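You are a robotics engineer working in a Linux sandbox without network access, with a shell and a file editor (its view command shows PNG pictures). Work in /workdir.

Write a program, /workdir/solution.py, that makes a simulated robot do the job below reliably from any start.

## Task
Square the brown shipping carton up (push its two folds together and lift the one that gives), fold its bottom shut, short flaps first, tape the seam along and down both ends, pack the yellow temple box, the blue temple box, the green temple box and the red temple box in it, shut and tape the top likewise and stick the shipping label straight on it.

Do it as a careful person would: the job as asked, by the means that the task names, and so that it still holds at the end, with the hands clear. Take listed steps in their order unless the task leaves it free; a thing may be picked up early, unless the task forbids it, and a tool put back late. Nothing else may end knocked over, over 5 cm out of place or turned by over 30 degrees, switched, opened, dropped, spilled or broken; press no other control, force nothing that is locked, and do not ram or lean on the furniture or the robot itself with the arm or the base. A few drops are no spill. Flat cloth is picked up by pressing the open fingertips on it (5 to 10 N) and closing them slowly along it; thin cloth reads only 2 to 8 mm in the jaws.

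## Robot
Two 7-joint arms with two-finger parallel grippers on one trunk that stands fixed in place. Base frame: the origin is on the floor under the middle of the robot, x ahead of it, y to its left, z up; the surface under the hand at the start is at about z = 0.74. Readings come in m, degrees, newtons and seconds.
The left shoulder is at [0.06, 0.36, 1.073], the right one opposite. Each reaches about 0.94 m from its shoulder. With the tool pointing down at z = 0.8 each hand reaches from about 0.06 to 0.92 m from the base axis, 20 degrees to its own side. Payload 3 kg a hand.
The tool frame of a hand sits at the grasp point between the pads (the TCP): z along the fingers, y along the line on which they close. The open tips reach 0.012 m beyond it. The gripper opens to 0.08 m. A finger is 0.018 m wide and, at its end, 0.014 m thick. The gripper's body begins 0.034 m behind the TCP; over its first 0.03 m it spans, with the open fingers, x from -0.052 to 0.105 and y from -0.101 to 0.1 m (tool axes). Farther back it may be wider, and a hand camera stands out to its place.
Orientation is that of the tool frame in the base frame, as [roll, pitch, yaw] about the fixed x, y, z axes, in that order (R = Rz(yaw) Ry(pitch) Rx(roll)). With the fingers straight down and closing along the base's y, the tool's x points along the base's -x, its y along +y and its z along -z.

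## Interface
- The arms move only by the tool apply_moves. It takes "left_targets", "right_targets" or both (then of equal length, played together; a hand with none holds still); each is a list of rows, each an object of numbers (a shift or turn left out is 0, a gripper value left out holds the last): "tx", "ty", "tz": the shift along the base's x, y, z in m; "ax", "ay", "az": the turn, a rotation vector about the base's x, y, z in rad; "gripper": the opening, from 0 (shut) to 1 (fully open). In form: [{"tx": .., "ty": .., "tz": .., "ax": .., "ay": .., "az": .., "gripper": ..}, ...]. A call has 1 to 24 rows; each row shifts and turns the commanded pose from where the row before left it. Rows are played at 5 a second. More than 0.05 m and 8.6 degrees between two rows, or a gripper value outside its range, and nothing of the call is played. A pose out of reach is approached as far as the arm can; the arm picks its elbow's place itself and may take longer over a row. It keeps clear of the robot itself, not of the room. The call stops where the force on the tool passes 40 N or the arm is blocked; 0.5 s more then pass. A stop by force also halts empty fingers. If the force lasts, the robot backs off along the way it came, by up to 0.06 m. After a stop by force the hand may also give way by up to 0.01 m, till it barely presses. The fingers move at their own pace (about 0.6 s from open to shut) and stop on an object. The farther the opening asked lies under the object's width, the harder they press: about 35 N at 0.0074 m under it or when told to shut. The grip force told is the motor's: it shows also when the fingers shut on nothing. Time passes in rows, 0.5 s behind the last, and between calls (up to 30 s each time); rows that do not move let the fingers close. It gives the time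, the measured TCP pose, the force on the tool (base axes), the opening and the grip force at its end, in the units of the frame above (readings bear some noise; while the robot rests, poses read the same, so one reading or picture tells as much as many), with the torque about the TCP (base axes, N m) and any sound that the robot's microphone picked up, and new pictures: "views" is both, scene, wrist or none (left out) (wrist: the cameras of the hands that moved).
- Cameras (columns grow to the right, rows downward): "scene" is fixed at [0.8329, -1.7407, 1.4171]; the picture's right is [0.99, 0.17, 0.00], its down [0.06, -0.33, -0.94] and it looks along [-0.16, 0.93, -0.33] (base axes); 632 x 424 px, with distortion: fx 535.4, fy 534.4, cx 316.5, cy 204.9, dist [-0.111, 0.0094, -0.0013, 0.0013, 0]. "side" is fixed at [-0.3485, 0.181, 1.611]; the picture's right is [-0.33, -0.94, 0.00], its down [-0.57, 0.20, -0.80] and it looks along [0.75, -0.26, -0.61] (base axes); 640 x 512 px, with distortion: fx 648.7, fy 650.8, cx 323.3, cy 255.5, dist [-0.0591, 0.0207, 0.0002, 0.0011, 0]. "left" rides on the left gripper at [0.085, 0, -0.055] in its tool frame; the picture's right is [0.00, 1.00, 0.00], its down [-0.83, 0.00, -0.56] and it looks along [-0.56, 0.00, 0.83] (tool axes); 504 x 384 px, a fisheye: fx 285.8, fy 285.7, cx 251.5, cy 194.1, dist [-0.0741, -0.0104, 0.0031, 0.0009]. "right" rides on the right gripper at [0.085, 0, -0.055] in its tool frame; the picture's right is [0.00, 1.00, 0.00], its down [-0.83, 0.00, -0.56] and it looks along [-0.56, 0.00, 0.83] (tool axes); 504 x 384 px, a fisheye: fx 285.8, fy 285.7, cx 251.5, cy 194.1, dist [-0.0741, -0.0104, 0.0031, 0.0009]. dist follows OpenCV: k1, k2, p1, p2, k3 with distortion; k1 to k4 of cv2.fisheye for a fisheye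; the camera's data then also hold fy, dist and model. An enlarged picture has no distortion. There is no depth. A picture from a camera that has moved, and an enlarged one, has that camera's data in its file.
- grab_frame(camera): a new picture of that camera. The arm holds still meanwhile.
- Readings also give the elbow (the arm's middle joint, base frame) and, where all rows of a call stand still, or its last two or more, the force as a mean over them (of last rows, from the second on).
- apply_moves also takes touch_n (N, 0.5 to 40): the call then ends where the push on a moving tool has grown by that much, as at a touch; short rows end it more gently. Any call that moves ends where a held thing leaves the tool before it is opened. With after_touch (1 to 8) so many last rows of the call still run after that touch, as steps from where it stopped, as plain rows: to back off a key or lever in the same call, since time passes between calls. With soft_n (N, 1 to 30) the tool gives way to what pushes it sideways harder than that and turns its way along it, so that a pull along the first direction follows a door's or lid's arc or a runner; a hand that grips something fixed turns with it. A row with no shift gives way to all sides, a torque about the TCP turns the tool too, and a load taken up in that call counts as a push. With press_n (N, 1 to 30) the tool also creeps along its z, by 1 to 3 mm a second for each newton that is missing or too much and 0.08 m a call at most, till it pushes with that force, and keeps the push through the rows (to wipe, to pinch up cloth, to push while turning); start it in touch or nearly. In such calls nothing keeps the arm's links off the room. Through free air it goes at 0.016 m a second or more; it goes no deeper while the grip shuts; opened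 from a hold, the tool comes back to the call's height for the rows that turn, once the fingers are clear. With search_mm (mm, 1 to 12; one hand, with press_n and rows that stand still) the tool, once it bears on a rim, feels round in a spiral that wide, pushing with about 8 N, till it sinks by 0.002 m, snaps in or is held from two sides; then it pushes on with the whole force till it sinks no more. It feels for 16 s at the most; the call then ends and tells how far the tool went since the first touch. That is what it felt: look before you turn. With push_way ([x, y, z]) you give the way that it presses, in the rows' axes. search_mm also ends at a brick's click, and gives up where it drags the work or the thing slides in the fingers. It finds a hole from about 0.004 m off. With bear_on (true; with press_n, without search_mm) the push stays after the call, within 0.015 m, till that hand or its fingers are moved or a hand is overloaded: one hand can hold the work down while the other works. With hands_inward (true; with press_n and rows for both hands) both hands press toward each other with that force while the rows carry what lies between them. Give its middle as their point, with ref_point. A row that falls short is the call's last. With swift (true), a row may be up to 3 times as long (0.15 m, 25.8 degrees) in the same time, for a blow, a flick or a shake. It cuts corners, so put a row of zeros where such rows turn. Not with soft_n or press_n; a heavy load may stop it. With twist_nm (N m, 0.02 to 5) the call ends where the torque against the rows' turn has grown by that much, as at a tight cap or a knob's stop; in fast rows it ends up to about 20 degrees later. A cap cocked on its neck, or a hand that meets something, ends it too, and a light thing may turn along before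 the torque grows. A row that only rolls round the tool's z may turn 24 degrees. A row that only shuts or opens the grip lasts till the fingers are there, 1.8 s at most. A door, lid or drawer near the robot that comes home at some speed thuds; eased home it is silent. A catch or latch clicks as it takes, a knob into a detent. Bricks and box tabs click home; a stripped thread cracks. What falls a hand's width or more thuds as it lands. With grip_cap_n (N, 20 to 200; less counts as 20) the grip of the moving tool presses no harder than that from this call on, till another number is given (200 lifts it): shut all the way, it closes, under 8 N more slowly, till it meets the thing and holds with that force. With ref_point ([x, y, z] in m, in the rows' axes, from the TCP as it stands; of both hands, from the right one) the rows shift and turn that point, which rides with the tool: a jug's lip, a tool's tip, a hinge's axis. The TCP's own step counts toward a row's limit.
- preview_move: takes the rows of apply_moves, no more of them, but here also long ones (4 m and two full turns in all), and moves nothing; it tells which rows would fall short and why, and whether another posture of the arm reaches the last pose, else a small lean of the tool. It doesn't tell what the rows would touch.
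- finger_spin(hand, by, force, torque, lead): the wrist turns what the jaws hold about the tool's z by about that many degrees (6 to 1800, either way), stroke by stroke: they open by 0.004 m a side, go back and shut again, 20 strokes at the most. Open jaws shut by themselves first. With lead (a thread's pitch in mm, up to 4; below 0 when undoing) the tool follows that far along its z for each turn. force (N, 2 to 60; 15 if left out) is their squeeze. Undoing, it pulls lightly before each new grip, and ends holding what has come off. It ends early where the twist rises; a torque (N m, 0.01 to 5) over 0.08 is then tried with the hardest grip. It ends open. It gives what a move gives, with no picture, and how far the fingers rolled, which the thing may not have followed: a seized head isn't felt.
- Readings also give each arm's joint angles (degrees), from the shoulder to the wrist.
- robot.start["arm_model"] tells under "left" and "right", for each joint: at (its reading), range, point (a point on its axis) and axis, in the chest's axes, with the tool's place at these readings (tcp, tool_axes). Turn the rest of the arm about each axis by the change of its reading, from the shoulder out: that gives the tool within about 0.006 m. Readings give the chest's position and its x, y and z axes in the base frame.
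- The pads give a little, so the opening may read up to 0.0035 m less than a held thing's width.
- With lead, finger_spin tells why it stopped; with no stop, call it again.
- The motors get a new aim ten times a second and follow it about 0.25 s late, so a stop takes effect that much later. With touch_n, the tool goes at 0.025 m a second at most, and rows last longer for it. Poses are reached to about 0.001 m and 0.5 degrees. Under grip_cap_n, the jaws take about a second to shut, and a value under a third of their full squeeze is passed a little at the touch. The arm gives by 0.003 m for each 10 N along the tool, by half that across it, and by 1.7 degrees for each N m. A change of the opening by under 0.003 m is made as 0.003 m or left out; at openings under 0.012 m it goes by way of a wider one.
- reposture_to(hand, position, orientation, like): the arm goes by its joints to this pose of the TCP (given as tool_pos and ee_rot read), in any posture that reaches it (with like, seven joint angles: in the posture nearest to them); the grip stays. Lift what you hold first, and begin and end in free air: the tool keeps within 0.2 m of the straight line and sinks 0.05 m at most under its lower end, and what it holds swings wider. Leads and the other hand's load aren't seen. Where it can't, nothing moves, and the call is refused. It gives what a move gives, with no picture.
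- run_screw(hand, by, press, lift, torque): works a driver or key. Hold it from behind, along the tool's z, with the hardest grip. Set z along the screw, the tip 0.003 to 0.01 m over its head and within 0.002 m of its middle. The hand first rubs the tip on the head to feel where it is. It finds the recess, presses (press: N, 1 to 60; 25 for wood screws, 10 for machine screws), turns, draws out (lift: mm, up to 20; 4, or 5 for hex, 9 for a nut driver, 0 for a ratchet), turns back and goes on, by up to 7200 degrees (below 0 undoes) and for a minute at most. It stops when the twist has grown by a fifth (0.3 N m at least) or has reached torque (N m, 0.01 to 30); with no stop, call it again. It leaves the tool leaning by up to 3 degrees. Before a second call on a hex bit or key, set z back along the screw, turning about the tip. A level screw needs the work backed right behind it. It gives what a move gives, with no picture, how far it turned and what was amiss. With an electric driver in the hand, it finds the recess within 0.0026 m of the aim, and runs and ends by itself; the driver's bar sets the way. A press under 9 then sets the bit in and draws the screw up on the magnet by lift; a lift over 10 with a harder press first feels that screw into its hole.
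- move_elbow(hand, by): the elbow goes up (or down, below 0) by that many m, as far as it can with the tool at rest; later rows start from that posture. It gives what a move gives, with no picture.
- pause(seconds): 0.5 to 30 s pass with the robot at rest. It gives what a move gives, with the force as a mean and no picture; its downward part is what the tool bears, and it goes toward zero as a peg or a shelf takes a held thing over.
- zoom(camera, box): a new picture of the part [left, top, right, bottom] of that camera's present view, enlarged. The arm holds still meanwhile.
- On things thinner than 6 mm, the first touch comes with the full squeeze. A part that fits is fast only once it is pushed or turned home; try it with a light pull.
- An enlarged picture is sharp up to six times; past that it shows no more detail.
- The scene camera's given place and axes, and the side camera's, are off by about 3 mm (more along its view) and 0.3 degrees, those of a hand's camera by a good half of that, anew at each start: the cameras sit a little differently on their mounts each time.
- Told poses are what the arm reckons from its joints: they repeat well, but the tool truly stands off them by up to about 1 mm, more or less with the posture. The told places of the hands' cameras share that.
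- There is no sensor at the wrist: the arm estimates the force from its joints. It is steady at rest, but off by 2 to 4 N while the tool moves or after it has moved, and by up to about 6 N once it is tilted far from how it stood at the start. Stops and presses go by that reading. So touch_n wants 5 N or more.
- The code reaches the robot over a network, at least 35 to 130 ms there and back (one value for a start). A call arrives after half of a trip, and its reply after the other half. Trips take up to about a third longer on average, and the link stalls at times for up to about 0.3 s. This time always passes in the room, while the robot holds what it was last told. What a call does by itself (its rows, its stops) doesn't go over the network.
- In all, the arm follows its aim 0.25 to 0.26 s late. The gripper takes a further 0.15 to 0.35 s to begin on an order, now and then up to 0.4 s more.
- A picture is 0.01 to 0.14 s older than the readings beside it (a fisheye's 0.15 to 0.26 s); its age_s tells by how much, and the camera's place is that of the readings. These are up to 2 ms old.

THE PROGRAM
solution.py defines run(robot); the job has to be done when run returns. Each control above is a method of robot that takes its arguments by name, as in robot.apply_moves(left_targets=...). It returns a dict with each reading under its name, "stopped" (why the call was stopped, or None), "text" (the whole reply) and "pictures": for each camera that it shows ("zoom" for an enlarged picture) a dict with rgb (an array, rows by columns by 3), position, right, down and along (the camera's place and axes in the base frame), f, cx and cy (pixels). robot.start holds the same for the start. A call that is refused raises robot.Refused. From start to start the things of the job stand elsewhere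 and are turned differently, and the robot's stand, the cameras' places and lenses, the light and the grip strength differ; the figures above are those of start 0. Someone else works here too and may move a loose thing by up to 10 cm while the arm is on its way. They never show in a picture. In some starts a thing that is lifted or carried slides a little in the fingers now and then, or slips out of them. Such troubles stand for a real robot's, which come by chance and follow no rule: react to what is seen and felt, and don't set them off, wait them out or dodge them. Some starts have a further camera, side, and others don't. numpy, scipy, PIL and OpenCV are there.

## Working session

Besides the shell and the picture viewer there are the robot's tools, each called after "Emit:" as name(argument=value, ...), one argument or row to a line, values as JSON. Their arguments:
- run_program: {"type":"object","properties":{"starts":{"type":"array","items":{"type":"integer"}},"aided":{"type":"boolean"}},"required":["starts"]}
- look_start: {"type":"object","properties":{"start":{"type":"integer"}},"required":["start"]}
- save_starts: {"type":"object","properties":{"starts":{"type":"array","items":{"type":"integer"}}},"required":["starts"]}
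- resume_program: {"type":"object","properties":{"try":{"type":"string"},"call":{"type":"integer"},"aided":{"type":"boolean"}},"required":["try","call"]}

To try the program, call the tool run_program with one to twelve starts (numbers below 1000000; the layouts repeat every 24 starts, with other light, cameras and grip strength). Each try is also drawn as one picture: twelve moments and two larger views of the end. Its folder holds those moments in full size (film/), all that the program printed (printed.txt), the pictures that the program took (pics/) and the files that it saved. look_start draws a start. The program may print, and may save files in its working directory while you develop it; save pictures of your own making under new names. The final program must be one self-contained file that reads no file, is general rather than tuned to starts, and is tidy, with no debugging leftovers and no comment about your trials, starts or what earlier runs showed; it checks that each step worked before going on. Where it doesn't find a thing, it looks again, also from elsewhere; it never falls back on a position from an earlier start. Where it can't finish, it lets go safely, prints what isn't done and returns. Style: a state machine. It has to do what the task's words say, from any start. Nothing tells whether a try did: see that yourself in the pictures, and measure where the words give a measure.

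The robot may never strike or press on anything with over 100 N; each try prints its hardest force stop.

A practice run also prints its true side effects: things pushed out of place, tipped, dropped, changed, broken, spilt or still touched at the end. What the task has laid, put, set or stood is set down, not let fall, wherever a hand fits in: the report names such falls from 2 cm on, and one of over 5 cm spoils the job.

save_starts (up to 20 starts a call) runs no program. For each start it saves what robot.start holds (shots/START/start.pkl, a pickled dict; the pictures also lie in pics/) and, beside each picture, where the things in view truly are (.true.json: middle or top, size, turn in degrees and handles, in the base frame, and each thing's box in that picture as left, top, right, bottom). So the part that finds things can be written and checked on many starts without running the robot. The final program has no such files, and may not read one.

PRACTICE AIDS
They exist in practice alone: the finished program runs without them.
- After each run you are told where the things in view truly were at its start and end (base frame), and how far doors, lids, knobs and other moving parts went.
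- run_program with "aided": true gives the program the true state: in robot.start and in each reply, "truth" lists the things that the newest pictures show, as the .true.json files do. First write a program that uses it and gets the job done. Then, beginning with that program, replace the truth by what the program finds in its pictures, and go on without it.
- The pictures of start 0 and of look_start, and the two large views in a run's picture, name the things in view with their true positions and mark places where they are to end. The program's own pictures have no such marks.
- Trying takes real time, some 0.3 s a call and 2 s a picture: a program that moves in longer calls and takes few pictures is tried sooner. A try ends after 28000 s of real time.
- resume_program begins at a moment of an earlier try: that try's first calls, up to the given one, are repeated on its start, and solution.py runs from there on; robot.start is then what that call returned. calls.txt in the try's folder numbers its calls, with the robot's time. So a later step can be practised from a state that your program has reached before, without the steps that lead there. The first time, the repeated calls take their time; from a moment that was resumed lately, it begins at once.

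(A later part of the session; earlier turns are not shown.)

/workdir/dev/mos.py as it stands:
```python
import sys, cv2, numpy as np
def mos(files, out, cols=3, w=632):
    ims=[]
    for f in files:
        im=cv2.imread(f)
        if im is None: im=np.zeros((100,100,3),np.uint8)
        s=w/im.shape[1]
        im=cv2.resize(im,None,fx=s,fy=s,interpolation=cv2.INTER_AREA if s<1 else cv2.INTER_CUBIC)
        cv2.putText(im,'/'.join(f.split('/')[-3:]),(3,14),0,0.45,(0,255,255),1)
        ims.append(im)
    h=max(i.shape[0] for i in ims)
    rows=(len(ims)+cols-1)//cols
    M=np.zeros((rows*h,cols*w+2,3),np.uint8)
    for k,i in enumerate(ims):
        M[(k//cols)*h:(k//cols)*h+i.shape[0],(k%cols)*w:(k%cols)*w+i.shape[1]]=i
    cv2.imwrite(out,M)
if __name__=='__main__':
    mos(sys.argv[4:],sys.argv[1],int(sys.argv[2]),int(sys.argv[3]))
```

```bash
cd /workdir && python3 dev/mos.py dev/m.png 4 400 $(for s in $(seq 240 250) 254; do ls runs/119_start$s/film/11_*; done); for s in 254 250 240; do ls runs/119_start$s/pics | grep png | sed 's/.png//; s/_right/r/; s/_left/l/' | tr '\n' ' '; echo; done
```

```text
000l 000r 000_scene 000_side 002r 003l 006l 007r 021l 022r 042l 043r 045l 061l 062r 077l 078r 090l 091r 108r 111r 118r 120r 125r 133r 187r 206r 216l 217r 219l 222l 223r 246l 247r 251r 253r 257r 260r 267r 284r 286r 288r 295r 312r 314r 316r 323r 339r 341r 343r 350r 352r 354r 361r 371r 373l 374r 392l 393r 405l 406r 415l 416r 431r 433r 435r 440r 447r 495r 514r 523l 524r 526r 532r 535l 536r 540r 554l 566r 581r 
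000l 000r 000_scene 000_side 002r 003l 006l 007r 022l 023r 043l 044r 047l 062l 063r 077l 078r 090l 091r 108r 111r 118r 120r 125r 133r 178r 198r 208l 209r 211l 213l 214r 236l 237r 242r 244r 246r 253r 270r 272r 274r 282r 298r 300r 303r 312r 328r 330r 332r 339r 349r 351l 352r 372l 373r 385l 386r 395l 396r 411r 417l 418r 435r 437r 439r 443r 450r 494r 513r 522l 523r 525r 531r 534l 535r 539r 553l 565r 580r 
000l 000r 000_scene 000_side 002r 003l 006l 007r 021l 022r 042l 043r 045l 060l 062r 077l 078r 090l 091r 108r 110r 117r 120r 124r 132r 181r 199r 209l 210r 213l 215l 216r 238l 239r 243r 246r 248r 255r 271r 274r 276r 283r 299r 302r 304r 311r 327r 329r 331r 344r 346r 348r 356r 365r 367l 368r 386l 387r 399l 400r 410l 411r 425r 427r 430r 434r 441r 485r 502r 512l 513r 515r 521r 524l 525r 528r 539l 543l 544r 547r 562l 573r 588r 
```

View /workdir/dev/m.png

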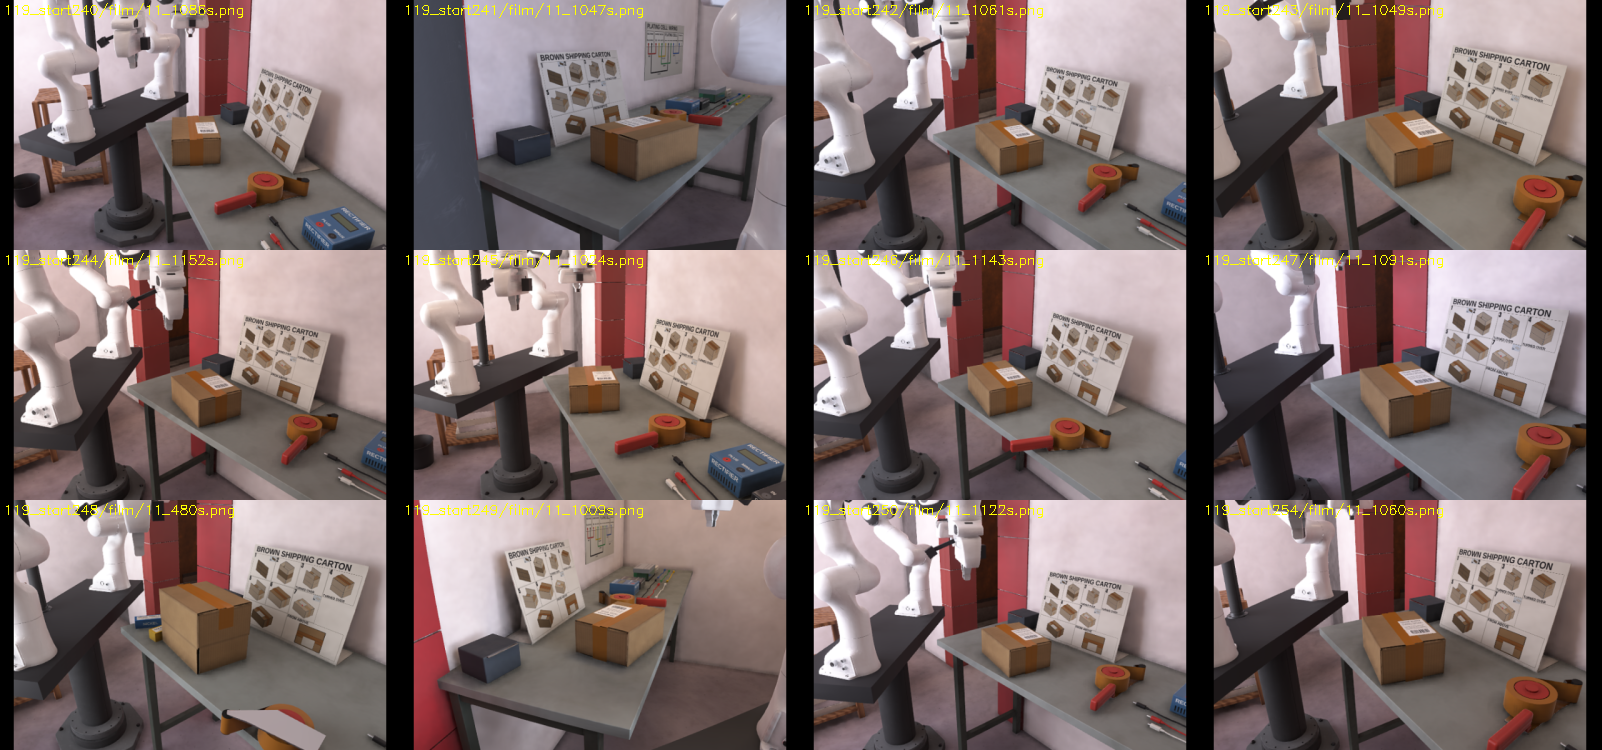

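```bash
cd /workdir && python3 dev/mos.py dev/m.png 4 400 runs/119_start254/pics/{341,343,352,354}_right.png runs/119_start250/pics/{396_right,411_right,417_left,418_right}.png runs/119_start240/pics/{528_right,539_left,543_left,547_right}.png; sed -n 1,75p src/80_label.py; grep -n "def looks_shut" -A14 src/50_job.py; grep -n "a long flap is not down" -B30 -A4 src/50_job.py
```

```text
    # ---- labelling

    def see_label(self):
        """Find the label on its feeder, from further places if need be."""
        for yaw, distance in ((45, 0.26), (20, 0.33), (70, 0.38)):
            self.swing_to(within_reach("right", looking_at(self.label.p, distance, aim(yaw))), jaws={"right": 0.052})
            found = find_label(self.arms.shot("right"), self.label.p, 0.2, FEEDER_TOP, self.label.yaw)
            if found:
                self.label = found
                return found
        raise Trouble("the label is not on its feeder")

    def label_on_feeder(self):
        """The left hand looks whether the label is still there."""
        self.arms.fly(left=looking_at(self.label.p, 0.33, aim(-45)), rest=1)
        found = find_label(self.arms.shot("left"), self.label.p, 0.2, FEEDER_TOP, self.label.yaw)
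        self.arms.fly(left=PARKED["left"])
        return found is not None

    def take_label(self):
        """Pinch the label's free end and peel it off the feeder."""
        arms = self.arms
        self.park("right")
        self.see_carton(flaps=SHUT)
        self.park("left")
        label = self.see_label()
        arms.fly(right=Pose(label(-0.16, 0, 0.19), aim(label.yaw + 45)))
        arms.reposture("right", pinching(label, -0.09, 0.15), (-25, 50, 55, 120, -110, 20, -25))
        arms.fly(right=pinching(label, -0.025, 0.04), step=0.025)
        arms.move(right=pinching(label, 0.005, 0.006), step=0.012)
        require(not arms.move(right=pinching(label, 0.03, 0.006), step=0.005, touch_n=10), "a finger meets the feeder")
        arms.move(right=pinching(label, 0.033, 0.021), step=0.004)
        arms.grip(right=0.03)
        arms.move(right=pinching(label, 0.0235, 0.017), step=0.004)
        arms.grip(right=0)
        self.label_held = True
        arms.move(right=[pinching(label, x, z) for x, z in ((0.024, 0.03), (0.034, 0.06), (0.034, 0.115))], step=0.008)
        arms.fly(right=pinching(label, -0.07, 0.18), step=0.025)
        return "lay_label"

    def label_place(self, y=SHORT / 4):
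        """A pose on the carton's top for the label, with its free end to the right."""
        return self.carton.pose.at(0.016, y, self.carton.top, rot(Z, 180))

    def lay_label(self):
        """Look how the label hangs, let its far end touch the far flap and roll the rest down.
        The left hand holds it there while the right one's finger comes off the glue."""
        arms, middle, goal = self.arms, self.label_place(0), self.label_place()
        hover = pinching(middle, 0.055, 0.095)
        arms.reposture("right", hover.moved(Z * 0.07), (-58, 70, 75, 95, -30, 70, -186))
        arms.fly(right=hover, left=looking_at(middle(0.03, 0, 0.03), 0.33, aim(self.carton.pose.yaw, 15)),
                 jaws={"right": 0}, rest=1)

        def hanging(q):
            return middle.at(q[0], q[1], 0.095, rot(Z, q[2]) @ rot(Y, q[3]), (0.016 - LABEL[0] / 2, 0, 0))

        found, score = fit(label_sights(arms.shot("left"), self.carton),
                           lambda q: [hanging(q)((CORNERS - 0.5) * LABEL)],
                           (-0.002, 0, 0, 55), (0.004, 0.005, 4, 2), pull=vec(30, 0, 0, 30))
        require(score > 0.5, "the label is not in the jaws")
        aimed = goal @ middle.at(found[0], found[1], 0, rot(Z, found[2])).inverse() @ middle
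        way = ((0.055, 0.095), (0.055, 0.079), (0.037, 0.06), (0.025, 0.04), (0.021, 0.026), (0.021, 0.018))
        arms.move(right=[pinching(aimed, x, z) for x, z in way], step=0.005, rest=1)
        holding = [goal.at(x, 0, z, aim(180, 34), HEEL) for x, z in ((0.075, 0.06), (0.046, 0.008), (0.046, -0.008))]
        arms.move(left=holding[:2], jaws={"left": 0}, step=0.02, rest=1)
        require(arms.move(left=holding[2], step=0.002, touch_n=8), "the carton's top is not felt")
        arms.move(right=pinching(aimed, 0.023, 0.022), jaws={"right": 0.012}, rest=3)
        self.label_held = False
        arms.move(right=pinching(aimed, -0.02, 0.022), step=0.005)
        arms.fly(right=pinching(aimed, -0.05, 0.16), left=holding[0].moved(Z * 0.06))
        arms.fly(left=PARKED["left"])
        return "press_label"

    def see_stuck_label(self):
347:    def looks_shut(self):
348-        """Measure the carton with the right hand alone, while the left one holds its seam."""
349-        pose = self.carton.pose
350-        self.arms.fly(right=looking_at(pose(0.04, 0, self.carton.crease), 0.3, aim(pose.yaw + 90, 20)), rest=1)
351-        with contextlib.suppress(Trouble):
352-            return min(self.see_carton([self.arms.shot("right")], spread=0.006, flaps=SHUT, doubt=True).flaps) > 78
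353-        return False
354-
355-    def holding_seam(self, height):
356-        """The left hand's open fingers on both long flaps, at their left end."""
357-        return self.carton.pose.at(-0.1, 0, self.carton.crease + height, aim(0, 50), HEEL)
358-
359-    def press_seam(self):
360-        """Bear on the seam anew, from above it: a stop of either hand relaxes the left one."""
361-        self.arms.move(left=self.holding_seam(0.025), step=0.025)
313-        def pushing_far(angle):
314-            return at(-0.102, hinge - 0.058 * sin(angle) + 0.002 * cos(angle) + FINGER,
315-                      crease + 0.058 * cos(angle) + 0.002 * sin(angle), aim(0, 55), HEEL)
316-
317-        def pressing_near(angle):
318-            reach = FLAP - self.rim_press
319-            return at(0.04, reach * sin(angle) - hinge - 0.004,
320-                      crease + reach * cos(angle) + 0.002 * sin(angle), aim(90), TIP)
321-
322-        lean, hold = min(carton.flaps[FAR], 0) - 12, at(0, -0.04, crease - 0.005, aim(90, 8), TIP)
323-        arms.fly(right=hold.moved(Z * 0.125), left=at(-0.26, 0.06, crease + 0.15, aim(0, 45)),
324-                 jaws={"right": STROKE, "left": 0}, rest=1)
325-        arms.move(right=hold.moved(Z * 0.04), step=0.02)
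326-        arms.move(right=hold, step=0.008)
327-        arms.move(left=[pushing_far(lean).moved(carton.pose.R @ vec(-0.068, 0, 0.022)), pushing_far(lean)], step=0.025)
328-        arms.move(left=[pushing_far(a) for a in (0, 10, 20, 30, 45, 60, 75, 90)]
329-                  + [at(-0.102, 0.0425, crease - 0.0025, aim(0, 55), HEEL)], step=0.008)
330-        require(arms.force("left")[2] < 20, "the far flap does not go down")
331-        arms.fly(right=hold.moved(Z * 0.125), step=0.03)
332-        arms.move(right=[pressing_near(0).moved(Z * 0.035), pressing_near(0).moved(Z * 0.008)],
333-                  jaws={"right": 0}, step=0.015, rest=2)
334-        arms.move(right=[pressing_near(a) for a in (0, 8, 16, 24, 35, 45, 55, 65, 78, 90)]
335-                  + [at(0.04, 0, crease - 0.001, aim(90), TIP)], step=0.007)
336-        arms.move(left=[at(-0.102, 0.04, crease + 0.028, aim(0, 55), HEEL), self.holding_seam(0.03)],
337-                  jaws={"left": 0.048}, step=0.015, rest=2)
338-        arms.move(left=self.holding_seam(-0.008), step=0.007)
339-        arms.move(right=at(0.04, 0, crease + 0.06, aim(90)))
340-        carton.flaps[:], self.taped, self.strips = 90, False, 0
341-        if not self.looks_shut():
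342-            self.rim_press = min(self.rim_press + 0.001, 0.005)
343:            raise Trouble("a long flap is not down")
344-        self.done("fold its top" if carton.upright else "fold its bottom")
345-        return "find_gun_home"
346-
347-    def looks_shut(self):
```

View /workdir/dev/m.png

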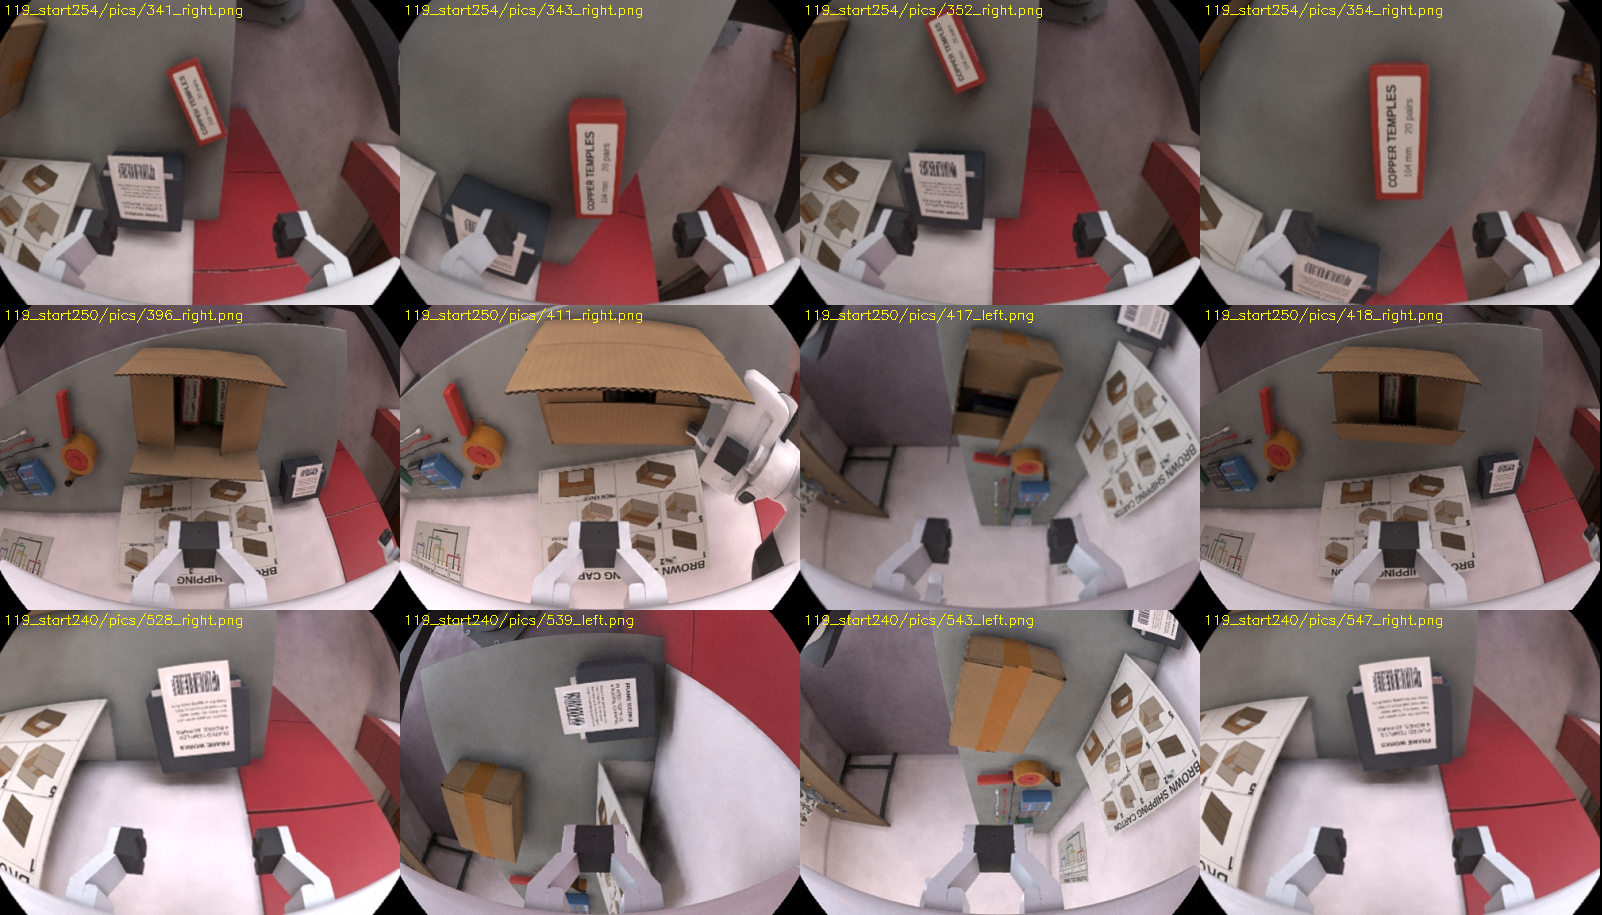

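Emit:
run_program(
  starts=[251,252,253,255,256,257,258,259,260,261,262,263],
)

```text
start 251: the program ran to its end; ended at 1061 s after 522 calls; force stops 0; side effects: none; picture: runs/120_start251/film.png
truly, at the start (base frame, m): brown shipping carton middle [0.6, -0.248, 0.742], turned -35.0 degrees; yellow temple box middle [0.459, -0.131, 0.757], turned 36.0 degrees; brown shipping carton inside top [0.574, -0.284, 0.828], turned -35.0 degrees; blue temple box middle [0.405, -0.039, 0.757], turned 21.0 degrees; green temple box middle [0.549, 0.019, 0.757], turned 18.0 degrees; red temple box middle [0.708, -0.021, 0.757], turned -27.0 degrees; shipping label middle [0.628, 0.159, 0.815], turned -59.0 degrees; label feeder middle [0.651, 0.173, 0.777], turned -59.0 degrees; brown shipping carton left bottom flap middle [0.519, -0.301, 0.749], turned to 0.0 degrees (shut 90.0, open 0.0); brown shipping carton front bottom flap middle [0.546, -0.325, 0.742], turned to 0.0 degrees (shut 90.0, open 0.0); brown shipping carton left wall middle [0.571, -0.228, 0.749], turned to 2.0 degrees (shut 90.0, open 0.0); brown shipping carton left top flap middle [0.623, -0.154, 0.749], turned to 0.0 degrees (shut 90.0, open 0.0); brown shipping carton front top flap middle [0.654, -0.172, 0.742], turned to 0.0 degrees (shut 90.0, open 0.0); carton leaflet middle [0.917, -0.051, 0.888], turned -45.0 degrees; brown shipping carton back bottom flap middle [0.684, -0.423, 0.752], turned to 0.0 degrees (shut 90.0, open 0.0); brown shipping carton back wall middle [0.739, -0.346, 0.752], turned to 178.0 degrees (shut 90.0, open 0.0)
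truly, at the end (base frame, m): brown shipping carton middle [0.677, -0.199, 0.792], turned -55.0 degrees; yellow temple box middle [0.559, -0.168, 0.764], turned 40.0 degrees; brown shipping carton inside top [0.605, -0.249, 0.748], turned -55.0 degrees; blue temple box middle [0.671, -0.32, 0.764], turned 33.0 degrees; green temple box middle [0.589, -0.198, 0.764], turned 40.0 degrees; red temple box middle [0.631, -0.256, 0.762], turned 37.0 degrees; shipping label middle [0.651, -0.239, 0.845], turned 34.0 degrees; brown shipping carton back top flap middle [0.573, -0.278, 0.843], turned to 90.0 degrees (shut 90.0, open 0.0); brown shipping carton right top flap middle [0.651, -0.317, 0.839], turned to 89.9 degrees (shut 90.0, open 0.0); brown shipping carton back wall middle [0.537, -0.303, 0.792], turned to 91.9 degrees (shut 90.0, open 0.0); brown shipping carton right wall middle [0.676, -0.351, 0.792], turned to 88.1 degrees (shut 90.0, open 0.0); brown shipping carton front top flap middle [0.641, -0.224, 0.843], turned to 90.2 degrees (shut 90.0, open 0.0); brown shipping carton left top flap middle [0.563, -0.186, 0.839], turned to 89.9 degrees (shut 90.0, open 0.0); brown shipping carton right bottom flap middle [0.651, -0.317, 0.745], turned to 89.7 degrees (shut 90.0, open 0.0); brown shipping carton back bottom flap middle [0.573, -0.278, 0.742], turned to 90.0 degrees (shut 90.0, open 0.0)
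truly, parts that move: brown shipping carton left bottom flap turns from 90 (shut) to 0 (open) degrees: 0 at the start, -0.1 to 129.5 on the way, 89.7 at the end; brown shipping carton front bottom flap turns from 90 (shut) to 0 (open) degrees: 0 at the start, -1.5 to 90.3 on the way, 90 at the end; brown shipping carton left wall turns from 90 (shut) to 0 (open) degrees: 2 at the start, 2 to 132.1 on the way, 88.1 at the end; brown shipping carton left top flap turns from 90 (shut) to 0 (open) degrees: 0 at the start, -0.6 to 131.4 on the way, 89.9 at the end; brown shipping carton front top flap turns from 90 (shut) to 0 (open) degrees: 0 at the start, -5.7 to 90.3 on the way, 90.2 at the end; brown shipping carton back bottom flap turns from 90 (shut) to 0 (open) degrees: 0 at the start, -5.4 to 90.3 on the way, 90 at the end; brown shipping carton back wall turns from 90 (shut) to 0 (open) degrees: 178 at the start, 48 to 178 on the way, 91.9 at the end; brown shipping carton right wall turns from 90 (shut) to 0 (open) degrees: 2 at the start, 2 to 132 on the way, 88.1 at the end
The carton is packed, taped and labelled.

start 252: the program ran to its end; ended at 1053 s after 516 calls; force stops 0; side effects: none; picture: runs/120_start252/film.png
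truly, at the start (base frame, m): brown shipping carton middle [0.628, -0.2, 0.742], turned -34.0 degrees; yellow temple box middle [0.456, -0.097, 0.757], turned 40.0 degrees; brown shipping carton inside top [0.604, -0.237, 0.828], turned -34.0 degrees; blue temple box middle [0.365, -0.044, 0.757], turned -12.0 degrees; green temple box middle [0.564, -0.005, 0.757], turned 57.0 degrees; red temple box middle [0.488, 0.042, 0.757], turned 48.0 degrees; shipping label middle [0.618, 0.144, 0.815], turned -30.0 degrees; brown shipping carton left bottom flap middle [0.549, -0.255, 0.749], turned to 0.0 degrees (shut 90.0, open 0.0); label feeder middle [0.631, 0.166, 0.777], turned -30.0 degrees; brown shipping carton front bottom flap middle [0.576, -0.278, 0.742], turned to 0.0 degrees (shut 90.0, open 0.0); brown shipping carton left wall middle [0.599, -0.18, 0.749], turned to 2.0 degrees (shut 90.0, open 0.0); brown shipping carton back bottom flap middle [0.717, -0.372, 0.752], turned to 0.0 degrees (shut 90.0, open 0.0); brown shipping carton right bottom flap middle [0.749, -0.388, 0.745], turned to -0.0 degrees (shut 90.0, open 0.0); brown shipping carton back wall middle [0.77, -0.294, 0.752], turned to 178.0 degrees (shut 90.0, open 0.0); brown shipping carton left top flap middle [0.649, -0.105, 0.749], turned to 0.0 degrees (shut 90.0, open 0.0); brown shipping carton right wall middle [0.799, -0.314, 0.745], turned to 2.0 degrees (shut 90.0, open 0.0)
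truly, at the end (base frame, m): brown shipping carton middle [0.697, -0.18, 0.792], turned -60.0 degrees; yellow temple box middle [0.586, -0.135, 0.764], turned 34.0 degrees; brown shipping carton inside top [0.622, -0.223, 0.748], turned -60.0 degrees; blue temple box middle [0.684, -0.299, 0.764], turned -150.0 degrees; green temple box middle [0.609, -0.17, 0.764], turned 34.0 degrees; red temple box middle [0.645, -0.232, 0.762], turned 32.0 degrees; shipping label middle [0.668, -0.218, 0.845], turned 30.0 degrees; brown shipping carton back top flap middle [0.587, -0.251, 0.843], turned to 89.9 degrees (shut 90.0, open 0.0); brown shipping carton right top flap middle [0.662, -0.295, 0.839], turned to 89.9 degrees (shut 90.0, open 0.0); brown shipping carton back wall middle [0.55, -0.273, 0.792], turned to 92.3 degrees (shut 90.0, open 0.0); brown shipping carton right wall middle [0.685, -0.331, 0.792], turned to 87.7 degrees (shut 90.0, open 0.0); brown shipping carton front top flap middle [0.659, -0.201, 0.843], turned to 90.1 degrees (shut 90.0, open 0.0)
truly, parts that move: brown shipping carton left bottom flap turns from 90 (shut) to 0 (open) degrees: 0 at the start, -0.3 to 130.3 on the way, 89.7 at the end; brown shipping carton front bottom flap turns from 90 (shut) to 0 (open) degrees: 0 at the start, -1.5 to 90.3 on the way, 90 at the end; brown shipping carton left wall turns from 90 (shut) to 0 (open) degrees: 2 at the start, 2 to 132.2 on the way, 87.7 at the end; brown shipping carton back bottom flap turns from 90 (shut) to 0 (open) degrees: 0 at the start, -5 to 90.3 on the way, 90 at the end; brown shipping carton right bottom flap turns from 90 (shut) to 0 (open) degrees: -0 at the start, -0.8 to 129.7 on the way, 89.7 at the end; brown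 shipping carton back wall turns from 90 (shut) to 0 (open) degrees: 178 at the start, 47.8 to 178 on the way, 92.3 at the end; brown shipping carton left top flap turns from 90 (shut) to 0 (open) degrees: 0 at the start, -0.4 to 131.5 on the way, 89.9 at the end; brown shipping carton right wall turns from 90 (shut) to 0 (open) degrees: 2 at the start, 2 to 132.2 on the way, 87.7 at the end
The carton is packed, taped and labelled.

start 253: the program ran to its end; ended at 1056 s after 501 calls; force stops 0; side effects: none; picture: runs/120_start253/film.png
truly, at the start (base frame, m): brown shipping carton middle [0.574, -0.239, 0.742], turned -45.0 degrees; yellow temple box middle [0.404, -0.193, 0.757], turned 51.0 degrees; brown shipping carton inside top [0.543, -0.271, 0.828], turned -45.0 degrees; blue temple box middle [0.284, -0.128, 0.757], turned 143.0 degrees; green temple box middle [0.493, -0.059, 0.757], turned 46.0 degrees; red temple box middle [0.436, -0.002, 0.757], turned 43.0 degrees; shipping label middle [0.564, 0.068, 0.815], turned -45.0 degrees; label feeder middle [0.582, 0.087, 0.777], turned -45.0 degrees; brown shipping carton left bottom flap middle [0.486, -0.278, 0.749], turned to 0.0 degrees (shut 90.0, open 0.0); brown shipping carton front bottom flap middle [0.508, -0.305, 0.742], turned to 0.0 degrees (shut 90.0, open 0.0); brown shipping carton left wall middle [0.549, -0.214, 0.749], turned to 2.0 degrees (shut 90.0, open 0.0); brown shipping carton back bottom flap middle [0.628, -0.426, 0.752], turned to 0.0 degrees (shut 90.0, open 0.0); brown shipping carton left top flap middle [0.613, -0.151, 0.749], turned to 0.0 degrees (shut 90.0, open 0.0); carton leaflet middle [0.831, -0.116, 0.888], turned -45.0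 degrees; brown shipping carton front top flap middle [0.64, -0.173, 0.742], turned to 0.0 degrees (shut 90.0, open 0.0); brown shipping carton back wall middle [0.694, -0.359, 0.752], turned to 178.0 degrees (shut 90.0, open 0.0)
truly, at the end (base frame, m): brown shipping carton middle [0.629, -0.247, 0.792], turned -60.0 degrees; yellow temple box middle [0.52, -0.202, 0.764], turned 35.0 degrees; brown shipping carton inside top [0.555, -0.291, 0.748], turned -60.0 degrees; blue temple box middle [0.617, -0.367, 0.764], turned 29.0 degrees; green temple box middle [0.541, -0.239, 0.764], turned -145.0 degrees; red temple box middle [0.579, -0.299, 0.762], turned 32.0 degrees; shipping label middle [0.601, -0.282, 0.845], turned 31.0 degrees; brown shipping carton right top flap middle [0.595, -0.362, 0.839], turned to 89.9 degrees (shut 90.0, open 0.0); brown shipping carton back top flap middle [0.52, -0.318, 0.843], turned to 90.0 degrees (shut 90.0, open 0.0); brown shipping carton right wall middle [0.618, -0.399, 0.792], turned to 87.7 degrees (shut 90.0, open 0.0); brown shipping carton back wall middle [0.483, -0.34, 0.792], turned to 92.3 degrees (shut 90.0, open 0.0); brown shipping carton front top flap middle [0.592, -0.269, 0.843], turned to 90.1 degrees (shut 90.0, open 0.0); brown shipping carton left top flap middle [0.518, -0.225, 0.839], turned to 89.9 degrees (shut 90.0, open 0.0); brown shipping carton back bottom flap middle [0.52, -0.318, 0.742], turned to 90.0 degrees (shut 90.0, open 0.0)
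truly, parts that move: brown shipping carton left bottom flap turns from 90 (shut) to 0 (open) degrees: 0 at the start, -1.8 to 129.9 on the way, 89.7 at the end; brown shipping carton front bottom flap turns from 90 (shut) to 0 (open) degrees: 0 at the start, -1.5 to 90.3 on the way, 90 at the end; brown shipping carton left wall turns from 90 (shut) to 0 (open) degrees: 2 at the start, 2 to 133 on the way, 87.7 at the end; brown shipping carton back bottom flap turns from 90 (shut) to 0 (open) degrees: 0 at the start, -5.2 to 90.3 on the way, 90 at the end; brown shipping carton left top flap turns from 90 (shut) to 0 (open) degrees: 0 at the start, -0.7 to 131.5 on the way, 89.9 at the end; brown shipping carton front top flap turns from 90 (shut) to 0 (open) degrees: 0 at the start, -4.8 to 90.3 on the way, 90.1 at the end; brown shipping carton back wall turns from 90 (shut) to 0 (open) degrees: 178 at the start, 47 to 178 on the way, 92.3 at the end; brown shipping carton right wall turns from 90 (shut) to 0 (open) degrees: 2 at the start, 2 to 133 on the way, 87.7 at the end
The carton is packed, taped and labelled.

start 255: the program ran to its end; ended at 1080 s after 522 calls; force stops 0; side effects: none; picture: runs/120_start255/film.png
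truly, at the start (base frame, m): brown shipping carton middle [0.645, -0.168, 0.742], turned -45.0 degrees; yellow temple box middle [0.457, -0.094, 0.757], turned 47.0 degrees; brown shipping carton inside top [0.613, -0.2, 0.828], turned -45.0 degrees; blue temple box middle [0.368, -0.05, 0.757], turned 135.0 degrees; green temple box middle [0.554, 0.098, 0.757], turned 149.0 degrees; red temple box middle [0.46, 0.03, 0.757], turned -136.0 degrees; shipping label middle [0.634, 0.139, 0.815], turned -45.0 degrees; label feeder middle [0.653, 0.158, 0.777], turned -45.0 degrees; brown shipping carton left bottom flap middle [0.556, -0.207, 0.749], turned to 0.0 degrees (shut 90.0, open 0.0); brown shipping carton front bottom flap middle [0.578, -0.235, 0.742], turned to 0.0 degrees (shut 90.0, open 0.0); brown shipping carton left wall middle [0.62, -0.144, 0.749], turned to 2.0 degrees (shut 90.0, open 0.0); brown shipping carton left top flap middle [0.684, -0.08, 0.749], turned to 0.0 degrees (shut 90.0, open 0.0); carton leaflet middle [0.902, -0.046, 0.888], turned -45.0 degrees; brown shipping carton back bottom flap middle [0.699, -0.355, 0.752], turned to 0.0 degrees (shut 90.0, open 0.0); brown shipping carton front top flap middle [0.711, -0.102, 0.742], turned to 0.0 degrees (shut 90.0, open 0.0); brown shipping carton right bottom flap middle [0.726, -0.377, 0.745], turned to -0.0 degrees (shut 90.0, open 0.0)
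truly, at the end (base frame, m): brown shipping carton middle [0.696, -0.183, 0.792], turned -60.0 degrees; yellow temple box middle [0.584, -0.137, 0.764], turned 32.0 degrees; brown shipping carton inside top [0.621, -0.227, 0.748], turned -60.0 degrees; blue temple box middle [0.683, -0.303, 0.764], turned 29.0 degrees; green temple box middle [0.608, -0.171, 0.764], turned -148.0 degrees; red temple box middle [0.644, -0.232, 0.762], turned -149.0 degrees; shipping label middle [0.668, -0.223, 0.845], turned 29.0 degrees; brown shipping carton back top flap middle [0.586, -0.254, 0.843], turned to 90.0 degrees (shut 90.0, open 0.0); brown shipping carton right top flap middle [0.661, -0.298, 0.839], turned to 89.9 degrees (shut 90.0, open 0.0); brown shipping carton back wall middle [0.549, -0.276, 0.792], turned to 92.3 degrees (shut 90.0, open 0.0); brown shipping carton right wall middle [0.684, -0.335, 0.792], turned to 87.7 degrees (shut 90.0, open 0.0); brown shipping carton front top flap middle [0.658, -0.205, 0.843], turned to 90.2 degrees (shut 90.0, open 0.0); brown shipping carton left top flap middle [0.584, -0.161, 0.839], turned to 89.9 degrees (shut 90.0, open 0.0)
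truly, parts that move: brown shipping carton left bottom flap turns from 90 (shut) to 0 (open) degrees: 0 at the start, -0.2 to 130.2 on the way, 89.7 at the end; brown shipping carton front bottom flap turns from 90 (shut) to 0 (open) degrees: 0 at the start, -1.5 to 90.3 on the way, 90 at the end; brown shipping carton left wall turns from 90 (shut) to 0 (open) degrees: 2 at the start, 2 to 131.7 on the way, 87.7 at the end; brown shipping carton left top flap turns from 90 (shut) to 0 (open) degrees: 0 at the start, -1.1 to 131.4 on the way, 89.9 at the end; brown shipping carton back bottom flap turns from 90 (shut) to 0 (open) degrees: 0 at the start, -12.8 to 90.3 on the way, 90 at the end; brown shipping carton front top flap turns from 90 (shut) to 0 (open) degrees: 0 at the start, -2.3 to 90.3 on the way, 90.2 at the end; brown shipping carton right bottom flap turns from 90 (shut) to 0 (open) degrees: -0 at the start, -0.1 to 129.9 on the way, 89.7 at the end; brown shipping carton right wall turns from 90 (shut) to 0 (open) degrees: 2 at the start, 2 to 131.7 on the way, 87.7 at the end
The carton is packed, taped and labelled.

start 256: the program ran to its end; ended at 1105 s after 519 calls; force stops 0; side effects: none; picture: runs/120_start256/film.png
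truly, at the start (base frame, m): brown shipping carton middle [0.645, -0.168, 0.742], turned -45.0 degrees; yellow temple box middle [0.457, -0.094, 0.757], turned 47.0 degrees; brown shipping carton inside top [0.613, -0.2, 0.828], turned -45.0 degrees; blue temple box middle [0.4, -0.014, 0.757], turned 126.0 degrees; green temple box middle [0.564, 0.012, 0.757], turned 46.0 degrees; red temple box middle [0.507, 0.068, 0.757], turned 43.0 degrees; shipping label middle [0.634, 0.139, 0.815], turned -45.0 degrees; label feeder middle [0.653, 0.158, 0.777], turned -45.0 degrees; brown shipping carton front bottom flap middle [0.578, -0.235, 0.742], turned to 0.0 degrees (shut 90.0, open 0.0); brown shipping carton left bottom flap middle [0.556, -0.207, 0.749], turned to 0.0 degrees (shut 90.0, open 0.0); brown shipping carton back bottom flap middle [0.699, -0.355, 0.752], turned to 0.0 degrees (shut 90.0, open 0.0); brown shipping carton right bottom flap middle [0.726, -0.377, 0.745], turned to -0.0 degrees (shut 90.0, open 0.0); brown shipping carton left wall middle [0.62, -0.144, 0.749], turned to 2.0 degrees (shut 90.0, open 0.0); brown shipping carton back wall middle [0.765, -0.289, 0.752], turned to 178.0 degrees (shut 90.0, open 0.0); brown shipping carton right wall middle [0.79, -0.314, 0.745], turned to 2.0 degrees (shut 90.0, open 0.0); brown shipping carton left top flap middle [0.684, -0.08, 0.749], turned to 0.0 degrees (shut 90.0, open 0.0)
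truly, at the end (base frame, m): brown shipping carton middle [0.697, -0.179, 0.792], turned -60.0 degrees; yellow temple box middle [0.587, -0.135, 0.764], turned -145.0 degrees; brown shipping carton inside top [0.622, -0.222, 0.748], turned -60.0 degrees; blue temple box middle [0.682, -0.301, 0.764], turned 28.0 degrees; green temple box middle [0.608, -0.171, 0.764], turned -145.0 degrees; red temple box middle [0.646, -0.232, 0.762], turned 32.0 degrees; shipping label middle [0.671, -0.22, 0.846], turned 30.0 degrees; brown shipping carton back top flap middle [0.588, -0.249, 0.843], turned to 90.0 degrees (shut 90.0, open 0.0); brown shipping carton right top flap middle [0.662, -0.294, 0.839], turned to 89.9 degrees (shut 90.0, open 0.0); brown shipping carton back wall middle [0.55, -0.271, 0.792], turned to 92.1 degrees (shut 90.0, open 0.0); brown shipping carton right wall middle [0.685, -0.331, 0.792], turned to 87.9 degrees (shut 90.0, open 0.0); brown shipping carton front top flap middle [0.66, -0.201, 0.843], turned to 90.1 degrees (shut 90.0, open 0.0)
truly, parts that move: brown shipping carton front bottom flap turns from 90 (shut) to 0 (open) degrees: 0 at the start, -1.5 to 90.3 on the way, 90 at the end; brown shipping carton left bottom flap turns from 90 (shut) to 0 (open) degrees: 0 at the start, -0.3 to 130.2 on the way, 89.7 at the end; brown shipping carton back bottom flap turns from 90 (shut) to 0 (open) degrees: 0 at the start, -5.2 to 90.3 on the way, 90 at the end; brown shipping carton right bottom flap turns from 90 (shut) to 0 (open) degrees: -0 at the start, -0.7 to 129.7 on the way, 89.7 at the end; brown shipping carton left wall turns from 90 (shut) to 0 (open) degrees: 2 at the start, 2 to 132.3 on the way, 87.9 at the end;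 brown shipping carton back wall turns from 90 (shut) to 0 (open) degrees: 178 at the start, 47.7 to 178 on the way, 92.1 at the end; brown shipping carton right wall turns from 90 (shut) to 0 (open) degrees: 2 at the start, 2 to 132.3 on the way, 87.9 at the end; brown shipping carton left top flap turns from 90 (shut) to 0 (open) degrees: 0 at the start, -0.7 to 131.4 on the way, 89.9 at the end
The carton is packed, taped and labelled.

start 257: the program ran to its end; ended at 1049 s after 509 calls; force stops 0; side effects: none; picture: runs/120_start257/film.png
truly, at the start (base frame, m): brown shipping carton middle [0.645, -0.168, 0.742], turned -45.0 degrees; yellow temple box middle [0.457, -0.094, 0.757], turned 47.0 degrees; brown shipping carton inside top [0.613, -0.2, 0.828], turned -45.0 degrees; blue temple box middle [0.401, -0.037, 0.757], turned 43.0 degrees; green temple box middle [0.564, 0.012, 0.757], turned 46.0 degrees; red temple box middle [0.468, 0.083, 0.757], turned -145.0 degrees; shipping label middle [0.634, 0.139, 0.815], turned -45.0 degrees; label feeder middle [0.653, 0.158, 0.777], turned -45.0 degrees; brown shipping carton front bottom flap middle [0.579, -0.235, 0.742], turned to 0.0 degrees (shut 90.0, open 0.0); brown shipping carton left bottom flap middle [0.556, -0.207, 0.749], turned to 0.0 degrees (shut 90.0, open 0.0); brown shipping carton back bottom flap middle [0.699, -0.355, 0.752], turned to 0.0 degrees (shut 90.0, open 0.0); brown shipping carton right bottom flap middle [0.726, -0.377, 0.745], turned to -0.0 degrees (shut 90.0, open 0.0); brown shipping carton left wall middle [0.62, -0.143, 0.749], turned to 2.0 degrees (shut 90.0, open 0.0); brown shipping carton back wall middle [0.765, -0.288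, 0.752], turned to 178.0 degrees (shut 90.0, open 0.0); brown shipping carton left top flap middle [0.684, -0.08, 0.749], turned to 0.0 degrees (shut 90.0, open 0.0); brown shipping carton right wall middle [0.79, -0.313, 0.745], turned to 2.0 degrees (shut 90.0, open 0.0)
truly, at the end (base frame, m): brown shipping carton middle [0.695, -0.181, 0.792], turned -60.0 degrees; yellow temple box middle [0.587, -0.139, 0.764], turned -148.0 degrees; brown shipping carton inside top [0.621, -0.224, 0.748], turned -60.0 degrees; blue temple box middle [0.681, -0.304, 0.764], turned 30.0 degrees; green temple box middle [0.664, -0.265, 0.764], turned 30.0 degrees; red temple box middle [0.63, -0.207, 0.762], turned -149.0 degrees; shipping label middle [0.669, -0.222, 0.845], turned 30.0 degrees; brown shipping carton back top flap middle [0.586, -0.252, 0.843], turned to 90.0 degrees (shut 90.0, open 0.0); brown shipping carton right top flap middle [0.661, -0.296, 0.839], turned to 89.9 degrees (shut 90.0, open 0.0); brown shipping carton back wall middle [0.549, -0.273, 0.792], turned to 92.1 degrees (shut 90.0, open 0.0); brown shipping carton right wall middle [0.684, -0.332, 0.792], turned to 87.9 degrees (shut 90.0, open 0.0); brown shipping carton front top flap middle [0.658, -0.202, 0.843], turned to 90.2 degrees (shut 90.0, open 0.0)
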